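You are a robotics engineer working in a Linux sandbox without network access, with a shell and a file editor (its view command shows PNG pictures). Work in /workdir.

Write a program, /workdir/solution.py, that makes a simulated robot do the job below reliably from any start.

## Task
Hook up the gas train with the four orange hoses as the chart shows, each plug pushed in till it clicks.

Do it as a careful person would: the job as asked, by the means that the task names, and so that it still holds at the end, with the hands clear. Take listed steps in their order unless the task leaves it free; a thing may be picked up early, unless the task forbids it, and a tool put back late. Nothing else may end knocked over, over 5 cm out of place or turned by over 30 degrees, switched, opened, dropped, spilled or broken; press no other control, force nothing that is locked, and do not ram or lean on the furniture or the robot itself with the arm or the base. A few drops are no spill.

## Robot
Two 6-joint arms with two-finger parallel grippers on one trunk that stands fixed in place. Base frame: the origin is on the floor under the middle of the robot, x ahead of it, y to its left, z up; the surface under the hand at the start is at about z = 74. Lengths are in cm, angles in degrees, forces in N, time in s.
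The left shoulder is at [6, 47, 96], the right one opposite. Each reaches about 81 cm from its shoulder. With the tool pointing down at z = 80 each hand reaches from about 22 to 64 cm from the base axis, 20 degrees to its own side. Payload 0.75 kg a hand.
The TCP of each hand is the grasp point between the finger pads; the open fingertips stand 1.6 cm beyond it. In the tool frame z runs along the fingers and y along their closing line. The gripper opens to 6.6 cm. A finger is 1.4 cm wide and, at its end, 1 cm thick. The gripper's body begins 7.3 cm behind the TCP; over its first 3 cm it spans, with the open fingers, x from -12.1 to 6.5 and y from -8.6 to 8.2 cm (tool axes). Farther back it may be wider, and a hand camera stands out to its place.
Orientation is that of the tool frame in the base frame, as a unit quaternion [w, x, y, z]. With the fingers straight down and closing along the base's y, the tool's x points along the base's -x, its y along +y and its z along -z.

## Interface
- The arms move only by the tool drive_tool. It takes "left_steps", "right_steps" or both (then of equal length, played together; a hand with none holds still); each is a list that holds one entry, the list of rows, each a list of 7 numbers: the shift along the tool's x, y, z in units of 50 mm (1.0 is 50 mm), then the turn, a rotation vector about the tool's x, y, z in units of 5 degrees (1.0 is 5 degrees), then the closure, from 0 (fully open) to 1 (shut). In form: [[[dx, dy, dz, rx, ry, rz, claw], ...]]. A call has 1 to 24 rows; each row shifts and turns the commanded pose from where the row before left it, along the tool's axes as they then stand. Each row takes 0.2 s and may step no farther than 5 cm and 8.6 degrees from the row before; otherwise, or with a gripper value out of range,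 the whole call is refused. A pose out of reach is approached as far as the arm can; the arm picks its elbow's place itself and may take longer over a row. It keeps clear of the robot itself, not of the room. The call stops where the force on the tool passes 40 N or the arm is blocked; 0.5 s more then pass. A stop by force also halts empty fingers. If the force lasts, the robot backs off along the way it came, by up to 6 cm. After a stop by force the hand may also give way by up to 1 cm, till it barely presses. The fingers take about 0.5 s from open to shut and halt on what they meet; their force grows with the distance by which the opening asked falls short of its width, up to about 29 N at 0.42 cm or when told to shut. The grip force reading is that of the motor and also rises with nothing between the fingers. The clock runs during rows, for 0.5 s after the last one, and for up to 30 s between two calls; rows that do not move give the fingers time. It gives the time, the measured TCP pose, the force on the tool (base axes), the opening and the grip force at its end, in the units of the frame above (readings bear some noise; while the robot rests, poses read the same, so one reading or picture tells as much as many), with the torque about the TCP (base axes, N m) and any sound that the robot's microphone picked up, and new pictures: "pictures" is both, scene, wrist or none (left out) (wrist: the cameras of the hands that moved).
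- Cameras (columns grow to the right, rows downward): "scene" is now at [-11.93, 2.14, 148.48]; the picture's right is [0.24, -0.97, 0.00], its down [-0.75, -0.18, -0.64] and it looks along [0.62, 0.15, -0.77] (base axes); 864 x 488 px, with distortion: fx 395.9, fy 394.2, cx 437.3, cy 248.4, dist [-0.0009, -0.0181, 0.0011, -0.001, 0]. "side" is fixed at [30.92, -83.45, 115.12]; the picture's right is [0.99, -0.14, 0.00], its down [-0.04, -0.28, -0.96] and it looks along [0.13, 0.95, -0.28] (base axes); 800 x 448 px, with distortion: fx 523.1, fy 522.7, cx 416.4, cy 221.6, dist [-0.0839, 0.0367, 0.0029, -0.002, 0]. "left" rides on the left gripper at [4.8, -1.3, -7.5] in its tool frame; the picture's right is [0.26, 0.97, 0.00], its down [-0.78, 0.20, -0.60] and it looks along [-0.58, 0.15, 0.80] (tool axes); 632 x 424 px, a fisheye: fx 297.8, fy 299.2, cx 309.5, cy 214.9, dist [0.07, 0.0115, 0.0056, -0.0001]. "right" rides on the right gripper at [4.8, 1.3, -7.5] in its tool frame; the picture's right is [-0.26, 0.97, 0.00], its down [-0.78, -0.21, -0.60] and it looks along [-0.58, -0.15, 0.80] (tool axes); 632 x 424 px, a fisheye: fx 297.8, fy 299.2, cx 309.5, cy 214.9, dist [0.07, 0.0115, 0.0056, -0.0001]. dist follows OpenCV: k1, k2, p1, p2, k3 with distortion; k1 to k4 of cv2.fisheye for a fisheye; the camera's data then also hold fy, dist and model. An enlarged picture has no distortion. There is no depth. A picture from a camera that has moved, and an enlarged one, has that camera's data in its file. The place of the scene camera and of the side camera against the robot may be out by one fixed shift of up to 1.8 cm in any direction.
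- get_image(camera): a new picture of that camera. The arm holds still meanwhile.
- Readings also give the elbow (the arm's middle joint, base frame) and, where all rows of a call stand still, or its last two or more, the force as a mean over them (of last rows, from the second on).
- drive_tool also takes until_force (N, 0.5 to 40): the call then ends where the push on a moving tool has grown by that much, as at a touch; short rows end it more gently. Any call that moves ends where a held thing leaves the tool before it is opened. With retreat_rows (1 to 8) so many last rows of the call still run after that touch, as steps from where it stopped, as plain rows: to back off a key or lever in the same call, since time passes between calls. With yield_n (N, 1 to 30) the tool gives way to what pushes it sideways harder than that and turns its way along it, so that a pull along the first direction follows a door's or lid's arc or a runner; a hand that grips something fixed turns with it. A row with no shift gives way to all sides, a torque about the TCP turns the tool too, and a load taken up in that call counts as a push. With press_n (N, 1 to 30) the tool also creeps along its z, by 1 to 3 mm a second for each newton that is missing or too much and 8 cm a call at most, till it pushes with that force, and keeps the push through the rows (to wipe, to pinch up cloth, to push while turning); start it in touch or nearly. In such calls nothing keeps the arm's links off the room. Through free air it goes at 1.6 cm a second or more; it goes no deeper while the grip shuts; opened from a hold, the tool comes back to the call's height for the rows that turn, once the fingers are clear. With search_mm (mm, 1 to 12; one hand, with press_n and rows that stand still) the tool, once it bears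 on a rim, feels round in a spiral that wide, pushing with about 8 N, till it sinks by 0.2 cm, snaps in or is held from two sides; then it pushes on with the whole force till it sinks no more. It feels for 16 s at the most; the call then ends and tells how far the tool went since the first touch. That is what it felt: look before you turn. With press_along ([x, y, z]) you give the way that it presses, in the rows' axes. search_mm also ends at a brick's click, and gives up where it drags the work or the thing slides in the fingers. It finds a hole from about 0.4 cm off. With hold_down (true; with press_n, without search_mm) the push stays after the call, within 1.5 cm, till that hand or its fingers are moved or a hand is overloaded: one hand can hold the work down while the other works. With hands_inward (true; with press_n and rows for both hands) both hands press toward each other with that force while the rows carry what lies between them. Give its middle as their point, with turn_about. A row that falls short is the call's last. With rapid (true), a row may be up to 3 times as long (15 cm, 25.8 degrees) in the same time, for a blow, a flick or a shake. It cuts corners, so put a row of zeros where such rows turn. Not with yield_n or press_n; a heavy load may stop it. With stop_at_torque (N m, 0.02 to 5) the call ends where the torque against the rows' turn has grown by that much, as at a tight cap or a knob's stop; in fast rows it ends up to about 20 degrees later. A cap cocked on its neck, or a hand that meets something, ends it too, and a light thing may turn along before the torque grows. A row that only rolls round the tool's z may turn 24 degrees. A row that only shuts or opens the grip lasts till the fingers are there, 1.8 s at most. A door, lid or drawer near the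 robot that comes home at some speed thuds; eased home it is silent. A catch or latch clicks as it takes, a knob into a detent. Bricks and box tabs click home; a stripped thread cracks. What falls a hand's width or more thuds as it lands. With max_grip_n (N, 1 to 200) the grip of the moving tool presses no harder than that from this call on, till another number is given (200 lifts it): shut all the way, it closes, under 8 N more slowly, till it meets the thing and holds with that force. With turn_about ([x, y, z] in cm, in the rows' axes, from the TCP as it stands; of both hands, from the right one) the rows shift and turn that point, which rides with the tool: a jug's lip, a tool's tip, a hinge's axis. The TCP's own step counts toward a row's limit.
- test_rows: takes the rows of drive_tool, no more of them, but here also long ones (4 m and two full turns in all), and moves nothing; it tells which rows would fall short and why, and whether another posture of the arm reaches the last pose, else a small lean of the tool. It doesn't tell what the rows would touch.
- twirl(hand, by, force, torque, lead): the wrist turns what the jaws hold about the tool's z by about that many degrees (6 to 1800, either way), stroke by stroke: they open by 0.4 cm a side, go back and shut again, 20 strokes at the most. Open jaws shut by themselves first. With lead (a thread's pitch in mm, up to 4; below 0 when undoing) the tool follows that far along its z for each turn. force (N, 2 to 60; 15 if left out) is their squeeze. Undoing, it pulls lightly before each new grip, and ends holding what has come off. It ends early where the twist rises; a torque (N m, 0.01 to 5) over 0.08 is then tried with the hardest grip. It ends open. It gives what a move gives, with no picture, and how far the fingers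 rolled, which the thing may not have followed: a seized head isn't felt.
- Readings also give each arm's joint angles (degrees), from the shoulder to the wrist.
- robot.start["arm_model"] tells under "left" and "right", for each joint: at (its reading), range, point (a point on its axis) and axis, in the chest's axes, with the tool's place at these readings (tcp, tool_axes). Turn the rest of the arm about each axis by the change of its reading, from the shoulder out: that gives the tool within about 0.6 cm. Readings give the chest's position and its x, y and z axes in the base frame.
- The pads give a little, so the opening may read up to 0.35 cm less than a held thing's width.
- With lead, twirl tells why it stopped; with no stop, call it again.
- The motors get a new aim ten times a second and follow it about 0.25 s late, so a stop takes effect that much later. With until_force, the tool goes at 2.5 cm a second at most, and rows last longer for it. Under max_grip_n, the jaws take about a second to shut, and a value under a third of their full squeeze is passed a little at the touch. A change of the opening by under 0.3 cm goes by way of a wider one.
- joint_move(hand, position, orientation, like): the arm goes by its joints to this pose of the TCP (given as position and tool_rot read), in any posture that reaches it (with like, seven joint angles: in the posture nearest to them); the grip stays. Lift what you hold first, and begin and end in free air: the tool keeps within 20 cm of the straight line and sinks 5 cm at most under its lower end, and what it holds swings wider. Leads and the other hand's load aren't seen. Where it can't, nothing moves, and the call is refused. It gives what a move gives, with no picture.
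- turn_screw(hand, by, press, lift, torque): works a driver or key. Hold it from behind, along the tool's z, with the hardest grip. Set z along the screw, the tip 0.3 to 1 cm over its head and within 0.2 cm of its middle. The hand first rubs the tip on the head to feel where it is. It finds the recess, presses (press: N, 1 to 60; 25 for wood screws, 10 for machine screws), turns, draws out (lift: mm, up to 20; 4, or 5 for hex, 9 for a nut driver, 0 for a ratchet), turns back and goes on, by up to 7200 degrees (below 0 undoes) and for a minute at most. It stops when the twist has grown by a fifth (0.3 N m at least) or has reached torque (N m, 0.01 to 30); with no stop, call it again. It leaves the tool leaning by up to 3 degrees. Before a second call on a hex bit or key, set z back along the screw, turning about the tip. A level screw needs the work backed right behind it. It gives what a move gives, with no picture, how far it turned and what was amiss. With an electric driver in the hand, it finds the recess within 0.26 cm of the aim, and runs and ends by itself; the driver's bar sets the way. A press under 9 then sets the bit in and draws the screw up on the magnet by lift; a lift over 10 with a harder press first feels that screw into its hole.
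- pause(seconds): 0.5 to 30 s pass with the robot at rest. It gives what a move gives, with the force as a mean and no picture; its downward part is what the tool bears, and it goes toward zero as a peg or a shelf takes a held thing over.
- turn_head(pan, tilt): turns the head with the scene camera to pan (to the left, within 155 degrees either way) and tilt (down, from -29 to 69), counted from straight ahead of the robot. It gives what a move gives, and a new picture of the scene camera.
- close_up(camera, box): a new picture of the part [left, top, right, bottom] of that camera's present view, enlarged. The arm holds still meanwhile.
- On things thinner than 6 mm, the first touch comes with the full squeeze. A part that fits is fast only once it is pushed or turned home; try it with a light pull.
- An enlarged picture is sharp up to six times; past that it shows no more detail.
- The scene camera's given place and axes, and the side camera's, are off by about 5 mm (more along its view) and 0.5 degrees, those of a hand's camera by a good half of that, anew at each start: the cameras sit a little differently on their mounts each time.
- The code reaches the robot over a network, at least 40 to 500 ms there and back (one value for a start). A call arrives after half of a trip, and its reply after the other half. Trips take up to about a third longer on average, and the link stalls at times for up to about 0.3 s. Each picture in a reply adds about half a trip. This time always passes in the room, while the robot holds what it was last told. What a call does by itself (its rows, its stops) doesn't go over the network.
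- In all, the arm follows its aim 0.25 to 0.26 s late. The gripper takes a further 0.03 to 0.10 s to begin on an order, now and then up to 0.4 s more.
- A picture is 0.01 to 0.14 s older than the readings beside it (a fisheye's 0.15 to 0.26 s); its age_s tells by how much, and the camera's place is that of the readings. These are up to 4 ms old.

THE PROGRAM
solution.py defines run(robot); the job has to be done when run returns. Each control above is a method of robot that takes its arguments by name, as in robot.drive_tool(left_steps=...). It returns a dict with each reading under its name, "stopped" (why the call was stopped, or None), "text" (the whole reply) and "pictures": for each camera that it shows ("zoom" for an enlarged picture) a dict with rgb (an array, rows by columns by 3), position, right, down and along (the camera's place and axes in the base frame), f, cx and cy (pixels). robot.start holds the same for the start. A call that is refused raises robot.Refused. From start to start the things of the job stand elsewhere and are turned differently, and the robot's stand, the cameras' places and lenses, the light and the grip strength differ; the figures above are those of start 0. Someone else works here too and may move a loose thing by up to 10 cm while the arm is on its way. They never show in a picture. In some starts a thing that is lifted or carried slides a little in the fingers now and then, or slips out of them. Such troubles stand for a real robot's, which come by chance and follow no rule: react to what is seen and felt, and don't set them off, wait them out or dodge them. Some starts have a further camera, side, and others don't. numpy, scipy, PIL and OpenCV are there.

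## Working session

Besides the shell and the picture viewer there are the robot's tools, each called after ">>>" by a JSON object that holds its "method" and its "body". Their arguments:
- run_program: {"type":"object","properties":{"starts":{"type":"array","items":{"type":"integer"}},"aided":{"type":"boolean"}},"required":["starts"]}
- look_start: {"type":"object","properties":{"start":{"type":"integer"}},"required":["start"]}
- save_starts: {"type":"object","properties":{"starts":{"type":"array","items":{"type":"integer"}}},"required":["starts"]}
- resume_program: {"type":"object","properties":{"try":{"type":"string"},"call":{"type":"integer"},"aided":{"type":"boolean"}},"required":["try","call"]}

Start 0 reads:
time: 0.0
left_position: [32.15, 14.91, 105.78]
left_tool_rot: [-0.006, 0.001, 1.0, 0.008]
left_wrist_force: [-0.1, 0.0, 0.6]
left_torque: [0.01, -0.02, 0.01]
left_width: 6.58
left_grip_force: 0.0
left_joint angles: [50.8, 11.6, 0.0, 75.4, 0.0, 94.2, 50.6]
left_elbow: [13.61, 37.64, 124.33]
right_position: [35.89, -21.45, 103.09]
right_tool_rot: [-0.008, -0.002, 1.0, -0.007]
right_wrist_force: [0.4, -0.2, -0.4]
right_torque: [0.01, 0.03, 0.0]
right_width: 6.61
right_grip_force: 0.0
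right_joint angles: [40.6, 7.4, 0.0, 86.3, 0.0, 87.5, 40.3]
right_elbow: [13.52, -40.76, 125.31]
chest position: [0.0, -0.01, 96.0]
chest axes: [[1.0, 0.0, 0.0], [0.0, 1.0, 0.0], [0.0, 0.0, 1.0]]
head pan, tilt: [13.7, 50.5]
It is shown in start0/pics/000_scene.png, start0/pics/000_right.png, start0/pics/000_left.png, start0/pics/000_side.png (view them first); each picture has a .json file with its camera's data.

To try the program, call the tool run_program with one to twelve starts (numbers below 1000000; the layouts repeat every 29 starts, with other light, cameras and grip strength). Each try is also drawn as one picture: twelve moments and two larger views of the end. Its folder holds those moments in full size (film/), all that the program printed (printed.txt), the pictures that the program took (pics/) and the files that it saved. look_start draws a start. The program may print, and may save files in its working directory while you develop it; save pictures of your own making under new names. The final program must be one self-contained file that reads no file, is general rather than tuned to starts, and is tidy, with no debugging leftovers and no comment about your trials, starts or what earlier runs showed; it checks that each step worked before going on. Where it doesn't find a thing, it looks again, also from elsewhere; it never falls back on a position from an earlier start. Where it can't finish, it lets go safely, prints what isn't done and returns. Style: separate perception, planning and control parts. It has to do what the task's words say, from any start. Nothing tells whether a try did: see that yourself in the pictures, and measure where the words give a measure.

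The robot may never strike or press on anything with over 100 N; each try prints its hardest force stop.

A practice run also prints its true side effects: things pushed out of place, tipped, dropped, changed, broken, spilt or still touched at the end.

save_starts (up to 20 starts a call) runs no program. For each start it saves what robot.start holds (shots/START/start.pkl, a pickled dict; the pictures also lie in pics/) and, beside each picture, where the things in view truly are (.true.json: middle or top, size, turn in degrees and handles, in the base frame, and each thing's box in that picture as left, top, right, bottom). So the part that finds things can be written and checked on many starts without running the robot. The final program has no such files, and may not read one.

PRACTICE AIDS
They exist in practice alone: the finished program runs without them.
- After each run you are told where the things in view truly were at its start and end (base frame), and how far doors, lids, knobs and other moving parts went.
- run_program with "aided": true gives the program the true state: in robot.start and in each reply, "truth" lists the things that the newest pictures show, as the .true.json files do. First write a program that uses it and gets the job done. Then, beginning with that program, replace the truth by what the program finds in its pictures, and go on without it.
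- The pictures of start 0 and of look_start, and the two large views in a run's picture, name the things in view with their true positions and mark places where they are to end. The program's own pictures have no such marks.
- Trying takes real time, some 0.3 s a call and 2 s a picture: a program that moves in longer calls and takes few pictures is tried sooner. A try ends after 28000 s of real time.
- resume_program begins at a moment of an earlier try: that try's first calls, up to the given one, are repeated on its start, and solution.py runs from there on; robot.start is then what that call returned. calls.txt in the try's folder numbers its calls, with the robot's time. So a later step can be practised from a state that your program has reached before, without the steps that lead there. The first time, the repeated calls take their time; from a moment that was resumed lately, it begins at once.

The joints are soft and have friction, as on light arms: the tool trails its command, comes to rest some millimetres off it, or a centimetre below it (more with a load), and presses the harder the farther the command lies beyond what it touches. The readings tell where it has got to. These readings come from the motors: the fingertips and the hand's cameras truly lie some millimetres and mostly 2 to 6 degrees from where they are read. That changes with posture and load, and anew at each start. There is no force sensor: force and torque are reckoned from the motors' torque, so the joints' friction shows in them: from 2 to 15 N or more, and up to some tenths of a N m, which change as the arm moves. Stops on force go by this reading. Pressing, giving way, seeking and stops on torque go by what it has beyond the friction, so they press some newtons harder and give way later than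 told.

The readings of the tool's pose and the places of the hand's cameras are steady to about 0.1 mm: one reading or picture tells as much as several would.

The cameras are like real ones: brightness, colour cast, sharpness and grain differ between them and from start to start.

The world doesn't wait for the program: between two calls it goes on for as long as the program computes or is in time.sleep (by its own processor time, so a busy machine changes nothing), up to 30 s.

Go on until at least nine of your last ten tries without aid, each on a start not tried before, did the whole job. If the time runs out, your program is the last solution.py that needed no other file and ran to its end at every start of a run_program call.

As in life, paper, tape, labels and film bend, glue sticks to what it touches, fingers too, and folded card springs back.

```bash
cd /workdir; ls -laR . | head -50; cat start0/pics/*.json; nproc; free -g; python3 -c "import cv2, numpy, scipy; print(cv2.__version__, numpy.__version__, scipy.__version__)"; pip list 2>/dev/null
```

```text
.:
total 16
drwxr-xr-x  4 agent agent 4096 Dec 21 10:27 .
drwxr-xr-x 22 root  root  4096 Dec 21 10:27 ..
drwxr-xr-x  2 agent agent 4096 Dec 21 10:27 pics
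drwxr-xr-x  3 agent agent 4096 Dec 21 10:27 start0

./pics:
total 8
drwxr-xr-x 2 agent agent 4096 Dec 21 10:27 .
drwxr-xr-x 4 agent agent 4096 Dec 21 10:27 ..

./start0:
total 12
drwxr-xr-x 3 agent agent 4096 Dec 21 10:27 .
drwxr-xr-x 4 agent agent 4096 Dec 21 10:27 ..
drwxr-xr-x 2 agent agent 4096 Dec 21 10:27 pics

./start0/pics:
total 1640
drwxr-xr-x 2 agent agent   4096 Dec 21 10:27 .
drwxr-xr-x 3 agent agent   4096 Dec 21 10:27 ..
-rw-r--r-- 1 agent agent    270 Jan  1  1970 000_left.json
-rw-r--r-- 1 agent agent 346741 Jan  1  1970 000_left.png
-rw-r--r-- 1 agent agent    272 Jan  1  1970 000_right.json
-rw-r--r-- 1 agent agent 353770 Jan  1  1970 000_right.png
-rw-r--r-- 1 agent agent    273 Jan  1  1970 000_scene.json
-rw-r--r-- 1 agent agent 501368 Jan  1  1970 000_scene.png
-rw-r--r-- 1 agent agent    275 Jan  1  1970 000_side.json
-rw-r--r-- 1 agent agent 443970 Jan  1  1970 000_side.png
{"position": [27.36, 13.57, 113.27], "right": [-0.2529, 0.9674, 0.0171], "down": [0.7833, 0.1942, 0.5906], "along": [0.5679, 0.1627, -0.8069], "f": 297.8, "cx": 309.5, "cy": 214.9, "fy": 299.2, "dist": [0.07, 0.0115, 0.0056, -0.0001], "model": "fisheye", "age_s": 0.182}{"position": [31.27, -19.99, 110.67], "right": [0.253, 0.9673, -0.0192], "down": [0.7844, -0.1935, 0.5892], "along": [0.5663, -0.1641, -0.8077], "f": 297.8, "cx": 309.5, "cy": 214.9, "fy": 299.2, "dist": [0.07, 0.0115, 0.0056, -0.0001], "model": "fisheye", "age_s": 0.195}{"position": [-11.93, 2.14, 148.48], "right": [0.2373, -0.9714, 0.0], "down": [-0.7495, -0.1831, -0.6362], "along": [0.6181, 0.151, -0.7715], "f": 395.9, "cx": 437.3, "cy": 248.4, "fy": 394.2, "dist": [-0.0009, -0.0181, 0.0011, -0.001, 0], "model": "radial", "age_s": 0.05}{"position": [30.92, -83.45, 115.12], "right": [0.9908, -0.1351, 0.0], "down":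 [-0.0381, -0.2796, -0.9594], "along": [0.1296, 0.9506, -0.2822], "f": 523.1, "cx": 416.4, "cy": 221.6, "fy": 522.7, "dist": [-0.0839, 0.0367, 0.0029, -0.002, 0], "model": "radial", "age_s": 0.103}2
               total        used        free      shared  buff/cache   available
Mem:               3           0           3           0           0           3
Swap:              0           0           0
4.12.0 2.3.5 1.16.1
```

View /workdir/start0/pics/000_scene.png

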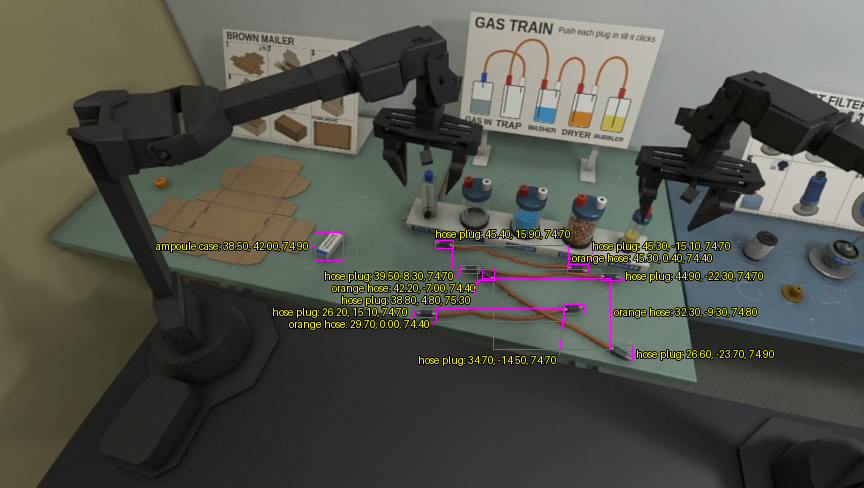

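View /workdir/start0/pics/000_right.png

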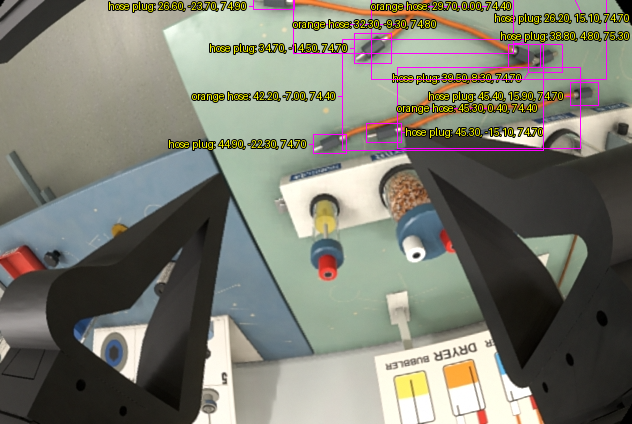

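View /workdir/start0/pics/000_left.png

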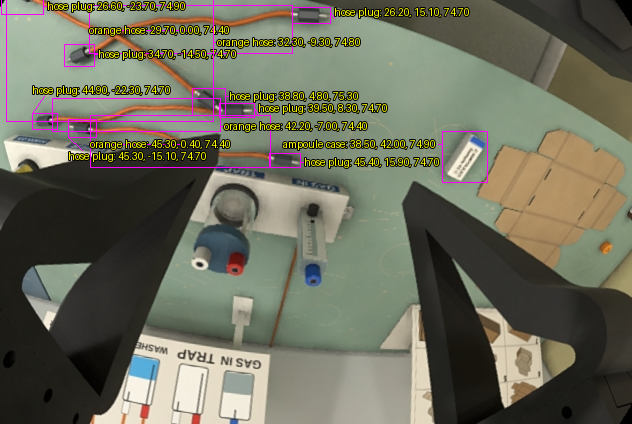

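View /workdir/start0/pics/000_side.png

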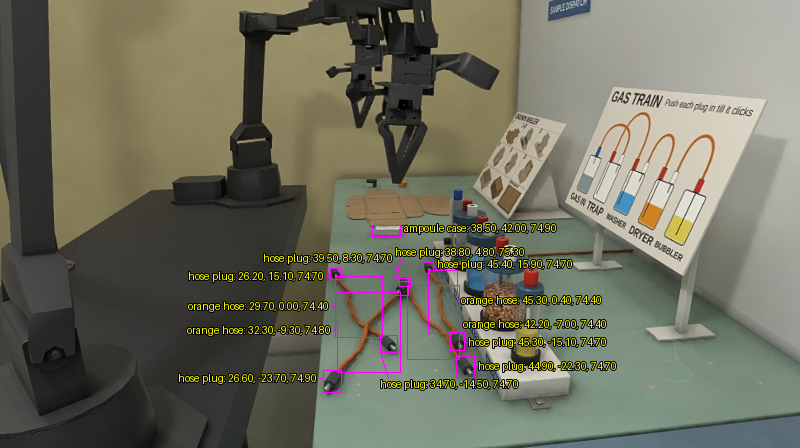

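>>> {"method": "save_starts", "body": {"starts": [0,1,2,3,4,5,6,7,8,9,10,11,12,13,14,15,16,17,18,19]}}

```text
shots/0: start.pkl, pics/000_scene.true.json, pics/000_right.true.json, pics/000_left.true.json, pics/000_side.true.json
shots/1: start.pkl, pics/000_scene.true.json, pics/000_right.true.json, pics/000_left.true.json, pics/000_side.true.json
shots/2: start.pkl, pics/000_scene.true.json, pics/000_right.true.json, pics/000_left.true.json, pics/000_side.true.json
shots/3: start.pkl, pics/000_scene.true.json, pics/000_right.true.json, pics/000_left.true.json, pics/000_side.true.json
shots/4: start.pkl, pics/000_scene.true.json, pics/000_right.true.json, pics/000_left.true.json, pics/000_side.true.json
shots/5: start.pkl, pics/000_scene.true.json, pics/000_right.true.json, pics/000_left.true.json, pics/000_side.true.json
shots/6: start.pkl, pics/000_scene.true.json, pics/000_right.true.json, pics/000_left.true.json, pics/000_side.true.json
shots/7: start.pkl, pics/000_scene.true.json, pics/000_right.true.json, pics/000_left.true.json, pics/000_side.true.json
shots/8: start.pkl, pics/000_scene.true.json, pics/000_right.true.json, pics/000_left.true.json, pics/000_side.true.json
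shots/9: start.pkl, pics/000_scene.true.json, pics/000_right.true.json, pics/000_left.true.json, pics/000_side.true.json
shots/10: start.pkl, pics/000_scene.true.json, pics/000_right.true.json, pics/000_left.true.json, pics/000_side.true.json
shots/11: start.pkl, pics/000_scene.true.json, pics/000_right.true.json, pics/000_left.true.json, pics/000_side.true.json
shots/12: start.pkl, pics/000_scene.true.json, pics/000_right.true.json, pics/000_left.true.json, pics/000_side.true.json
shots/13: start.pkl, pics/000_scene.true.json, pics/000_right.true.json, pics/000_left.true.json, pics/000_side.true.json
shots/14: start.pkl, pics/000_scene.true.json, pics/000_right.true.json, pics/000_left.true.json, pics/000_side.true.json
shots/15: start.pkl, pics/000_scene.true.json, pics/000_right.true.json, pics/000_left.true.json, pics/000_side.true.json
shots/16: start.pkl, pics/000_scene.true.json, pics/000_right.true.json, pics/000_left.true.json, pics/000_side.true.json
shots/17: start.pkl, pics/000_scene.true.json, pics/000_right.true.json, pics/000_left.true.json, pics/000_side.true.json
shots/18: start.pkl, pics/000_scene.true.json, pics/000_right.true.json, pics/000_left.true.json, pics/000_side.true.json
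shots/19: start.pkl, pics/000_scene.true.json, pics/000_right.true.json, pics/000_left.true.json, pics/000_side.true.json
```

```bash
cd /workdir; ls shots/0 shots/0/pics; cat shots/0/pics/000_scene.true.json; python3 -c "
import pickle
d=pickle.load(open('shots/0/start.pkl','rb'))
for k,v in d.items():
    if k=='pictures':
        for c,p in v.items(): print(c,{kk:(vv.shape if kk=='rgb' else vv) for kk,vv in p.items()})
    else: print(k,repr(v))
"
```

```text
shots/0:
pics
start.pkl

shots/0/pics:
000_left.json
000_left.png
000_left.true.json
000_right.json
000_right.png
000_right.true.json
000_scene.json
000_scene.png
000_scene.true.json
000_side.json
000_side.png
000_side.true.json
{"time_s": 0.0, "things": [{"name": "orange hose", "centre": [45.3, 0.4, 74.4], "corners": [[45.3, -13.1, 74.7], [45.3, -13.1, 74.7], [45.4, 13.9, 74.7], [45.4, 13.9, 74.7]], "top_z": 74.7, "box": [452, 245, 568, 269]}, {"name": "hose plug", "centre": [45.4, 15.9, 74.7], "size": [1.7, 1.5, 4.4], "yaw": 180.0, "tilt": 90, "foot_top_z": [74.0, 75.5], "box": [435, 240, 453, 248]}, {"name": "hose plug", "centre": [45.3, -15.1, 74.7], "size": [1.7, 1.5, 4.4], "yaw": 180.0, "tilt": 90, "foot_top_z": [74.0, 75.5], "box": [567, 264, 588, 273]}, {"name": "orange hose", "centre": [42.2, -7.0, 74.4], "corners": [[39.9, 6.3, 74.7], [44.5, -20.3, 74.7], [44.5, -20.3, 74.7], [39.9, 6.3, 74.7]], "top_z": 74.7, "box": [482, 269, 601, 278]}, {"name": "hose plug", "centre": [39.5, 8.3, 74.7], "size": [1.7, 1.5, 4.4], "yaw": -170.0, "tilt": 90, "foot_top_z": [74.0, 75.5], "box": [460, 265, 479, 273]}, {"name": "hose plug", "centre": [44.9, -22.3, 74.7], "size": [1.7, 1.5, 4.4], "yaw": -170.0, "tilt": 90, "foot_top_z": [74.0, 75.5], "box": [601, 273, 621, 280]}, {"name": "orange hose", "centre": [29.7, 0.0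, 74.4], "corners": [[26.5, 13.2, 74.7], [34.0, -12.7, 74.7], [34.0, -12.7, 74.7], [26.5, 13.2, 74.7]], "top_z": 74.7, "box": [436, 308, 564, 321]}, {"name": "hose plug", "centre": [26.2, 15.1, 74.7], "size": [1.7, 1.5, 4.4], "yaw": -170.0, "tilt": 90, "foot_top_z": [74.0, 75.5], "box": [414, 309, 436, 317]}, {"name": "hose plug", "centre": [34.7, -14.5, 74.7], "size": [1.7, 1.5, 4.4], "yaw": -157.0, "tilt": 90, "foot_top_z": [74.0, 75.5], "box": [563, 304, 584, 313]}, {"name": "orange hose", "centre": [32.3, -9.3, 74.8], "corners": [[27.3, -21.8, 74.9], [27.3, -21.8, 74.9], [37.9, 3.0, 75.1], [37.9, 3.0, 75.1]], "top_z": 75.1, "box": [493, 278, 610, 349]}, {"name": "hose plug", "centre": [38.8, 4.8, 75.3], "size": [1.7, 1.5, 4.4], "yaw": 158.0, "tilt": 95, "foot_top_z": [74.0, 76.6], "box": [477, 267, 494, 280]}, {"name": "hose plug", "centre": [26.6, -23.7, 74.9], "size": [1.7, 1.5, 4.4], "yaw": 159.0, "tilt": 89, "foot_top_z": [73.7, 76.0], "box": [609, 345, 632, 361]}, {"name": "ampoule case", "centre": [38.5, 42.0, 74.9], "size": [7.0, 3.0, 1.8], "yaw": -10.0, "tilt": 0, "foot_top_z": [74.0, 75.8], "box": [315, 232, 343, 260]}]}stopped None
text 'time: 0.0\nleft_position: [32.15, 14.91, 105.78]\nleft_tool_rot: [-0.006, 0.001, 1.0, 0.008]\nleft_wrist_force: [-0.1, 0.0, 0.6]\nleft_torque: [0.01, -0.02, 0.01]\nleft_width: 6.58\nleft_grip_force: 0.0\nleft_joint angles: [50.8, 11.6, 0.0, 75.4, 0.0, 94.2, 50.6]\nleft_elbow: [13.61, 37.64, 124.33]\nright_position: [35.89, -21.45, 103.09]\nright_tool_rot: [-0.008, -0.002, 1.0, -0.007]\nright_wrist_force: [0.4, -0.2, -0.4]\nright_torque: [0.01, 0.03, 0.0]\nright_width: 6.61\nright_grip_force: 0.0\nright_joint angles: [40.6, 7.4, 0.0, 86.3, 0.0, 87.5, 40.3]\nright_elbow: [13.52, -40.76, 125.31]\nchest position: [0.0, -0.01, 96.0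]\nchest axes: [[1.0, 0.0, 0.0], [0.0, 1.0, 0.0], [0.0, 0.0, 1.0]]\nhead pan, tilt: [13.7, 50.5]'
time 0.0
left_position [32.15, 14.91, 105.78]
left_tool_rot [-0.006, 0.001, 1.0, 0.008]
left_wrist_force [-0.1, 0.0, 0.6]
left_torque [0.01, -0.02, 0.01]
left_width 6.58
left_grip_force 0.0
left_joint angles [50.8, 11.6, 0.0, 75.4, 0.0, 94.2, 50.6]
left_elbow [13.61, 37.64, 124.33]
right_position [35.89, -21.45, 103.09]
right_tool_rot [-0.008, -0.002, 1.0, -0.007]
right_wrist_force [0.4, -0.2, -0.4]
right_torque [0.01, 0.03, 0.0]
right_width 6.61
right_grip_force 0.0
right_joint angles [40.6, 7.4, 0.0, 86.3, 0.0, 87.5, 40.3]
right_elbow [13.52, -40.76, 125.31]
chest position [0.0, -0.01, 96.0]
chest axes [[1.0, 0.0, 0.0], [0.0, 1.0, 0.0], [0.0, 0.0, 1.0]]
head pan, tilt [13.7, 50.5]
scene {'position': array([-11.93,   2.14, 148.48]), 'right': array([ 0.2373, -0.9714,  0.    ]), 'down': array([-0.7495, -0.1831, -0.6362]), 'along': array([ 0.6181,  0.151 , -0.7715]), 'f': 395.9, 'cx': 437.3, 'cy': 248.4, 'fy': 394.2, 'dist': array([-0.0009, -0.0181,  0.0011, -0.001 ,  0.    ]), 'model': 'radial', 'age_s': 0.05, 'rgb': (488, 864, 3)}
right {'position': array([ 31.27, -19.99, 110.67]), 'right': array([ 0.253 ,  0.9673, -0.0192]), 'down': array([ 0.7844, -0.1935,  0.5892]), 'along': array([ 0.5663, -0.1641, -0.8077]), 'f': 297.8, 'cx': 309.5, 'cy': 214.9, 'fy': 299.2, 'dist': array([ 0.07  ,  0.0115,  0.0056, -0.0001]), 'model': 'fisheye', 'age_s': 0.195, 'rgb': (424, 632, 3)}
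left {'position': array([ 27.36,  13.57, 113.27]), 'right': array([-0.2529,  0.9674,  0.0171]), 'down': array([0.7833, 0.1942, 0.5906]), 'along': array([ 0.5679,  0.1627, -0.8069]), 'f': 297.8, 'cx': 309.5, 'cy': 214.9, 'fy': 299.2, 'dist': array([ 0.07  ,  0.0115,  0.0056, -0.0001]), 'model': 'fisheye', 'age_s': 0.182, 'rgb': (424, 632, 3)}
side {'position': array([ 30.92, -83.45, 115.12]), 'right': array([ 0.9908, -0.1351,  0.    ]), 'down': array([-0.0381, -0.2796, -0.9594]), 'along': array([ 0.1296,  0.9506, -0.2822]), 'f': 523.1, 'cx': 416.4, 'cy': 221.6, 'fy': 522.7, 'dist': array([-0.0839,  0.0367,  0.0029, -0.002 ,  0.    ]), 'model': 'radial', 'age_s': 0.103, 'rgb': (448, 800, 3)}
arm_model {'left': {'at': [50.82, 11.57, 0.0, 75.44, 0.0, 94.2, 50.62], 'range': [[-175.0, 175.0], [-104.0, 70.0], [0.0, 0.0], [2.0, 178.0], [-175.0, 175.0], [-105.0, 126.0], [-175.0, 175.0]], 'point': [[6.0, 47.0, -4.8], [6.0, 47.0, 0.0], [6.0, 47.0, 0.0], [13.49, 37.81, 28.2], [26.11, 22.33, 29.24], [32.41, 14.59, 29.76], [32.27, 14.76, 19.29]], 'axis': [[0.0, 0.0, -1.0], [0.7752, 0.6318, 0.0], [0.0, 0.0, 0.0], [0.7752, 0.6318, 0.0], [-0.6309, 0.7741, -0.0522], [0.7752, 0.6318, 0.0], [0.0133, -0.0163, 0.9998]], 'slides': [False, False, False, False, False, False, False], 'tcp': [32.16, 14.92, 9.79], 'tool_axes': [[-0.9999, 0.0026, 0.0126], [0.0028, 0.9999, 0.0163], [-0.0125, 0.0163, -0.9998]]}, 'right': {'at': [40.55, 7.4, 0.0, 86.26, -0.04, 87.55, 40.32], 'range': [[-175.0, 175.0], [-104.0, 70.0], [0.0, 0.0], [2.0, 178.0], [-175.0, 175.0], [-105.0, 126.0], [-175.0, 175.0]], 'point': [[6.0, -47.0, -4.81], [6.0, -47.0, 0.0], [6.0, -47.0, 0.0], [13.42, -40.65, 28.98], [28.59, -27.67, 27.7], [36.17, -21.18, 27.07], [36.01, -21.33, 16.59]], 'axis': [[0.0, 0.0, 1.0], [-0.6501, 0.7598, 0.0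], [0.0, 0.0, 0.0], [-0.6501, 0.7598, 0.0], [0.7583, 0.6488, -0.0639], [-0.6502, 0.7598, -0.0007], [-0.0156, -0.0143, -0.9998]], 'slides': [False, False, False, False, False, False, False], 'tcp': [35.87, -21.47, 7.1], 'tool_axes': [[-0.9999, -0.0033, 0.0149], [-0.0035, 0.9999, -0.0143], [-0.0149, -0.0143, -0.9998]]}}
```

>>> {"method": "save_starts", "body": {"starts": [20,21,22,23,24,25,26,27,28]}}

```text
shots/20: start.pkl, pics/000_scene.true.json, pics/000_right.true.json, pics/000_left.true.json, pics/000_side.true.json
shots/21: start.pkl, pics/000_scene.true.json, pics/000_right.true.json, pics/000_left.true.json, pics/000_side.true.json
shots/22: start.pkl, pics/000_scene.true.json, pics/000_right.true.json, pics/000_left.true.json, pics/000_side.true.json
shots/23: start.pkl, pics/000_scene.true.json, pics/000_right.true.json, pics/000_left.true.json, pics/000_side.true.json
shots/24: start.pkl, pics/000_scene.true.json, pics/000_right.true.json, pics/000_left.true.json, pics/000_side.true.json
shots/25: start.pkl, pics/000_scene.true.json, pics/000_right.true.json, pics/000_left.true.json, pics/000_side.true.json
shots/26: start.pkl, pics/000_scene.true.json, pics/000_right.true.json, pics/000_left.true.json, pics/000_side.true.json
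shots/27: start.pkl, pics/000_scene.true.json, pics/000_right.true.json, pics/000_left.true.json, pics/000_side.true.json
shots/28: start.pkl, pics/000_scene.true.json, pics/000_right.true.json, pics/000_left.true.json, pics/000_side.true.json
```

```bash
cd /workdir; mkdir -p v; cat > montage.py <<'E'
import sys, cv2, numpy as np
def montage(files, out, cols=2, scale=1.0, crop=None):
    ims=[]
    for f in files:
        im=cv2.imread(f) if isinstance(f,str) else f
        if crop: im=im[crop[1]:crop[3],crop[0]:crop[2]]
        im=cv2.resize(im,None,fx=scale,fy=scale,interpolation=cv2.INTER_CUBIC if scale>1 else cv2.INTER_AREA)
        if isinstance(f,str): cv2.putText(im,f[-30:],(3,14),0,0.45,(0,255,255),1)
        ims.append(im)
    h=max(i.shape[0] for i in ims); w=max(i.shape[1] for i in ims)
    rows=(len(ims)+cols-1)//cols
    M=np.zeros((rows*h,cols*w,3),np.uint8)
    for k,im in enumerate(ims):
        M[k//cols*h:k//cols*h+im.shape[0],k%cols*w:k%cols*w+im.shape[1]]=im
    cv2.imwrite(out,M)
if __name__=='__main__':
    montage(sys.argv[4:],sys.argv[1],int(sys.argv[2]),float(sys.argv[3]))
E
python3 montage.py v/a.png 2 1 shots/{1,2,3,4,5,6}/pics/000_scene.png; python3 montage.py v/b.png 2 1 shots/{7,8,9,10,11,12}/pics/000_scene.png
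```

```text
(no output)
```

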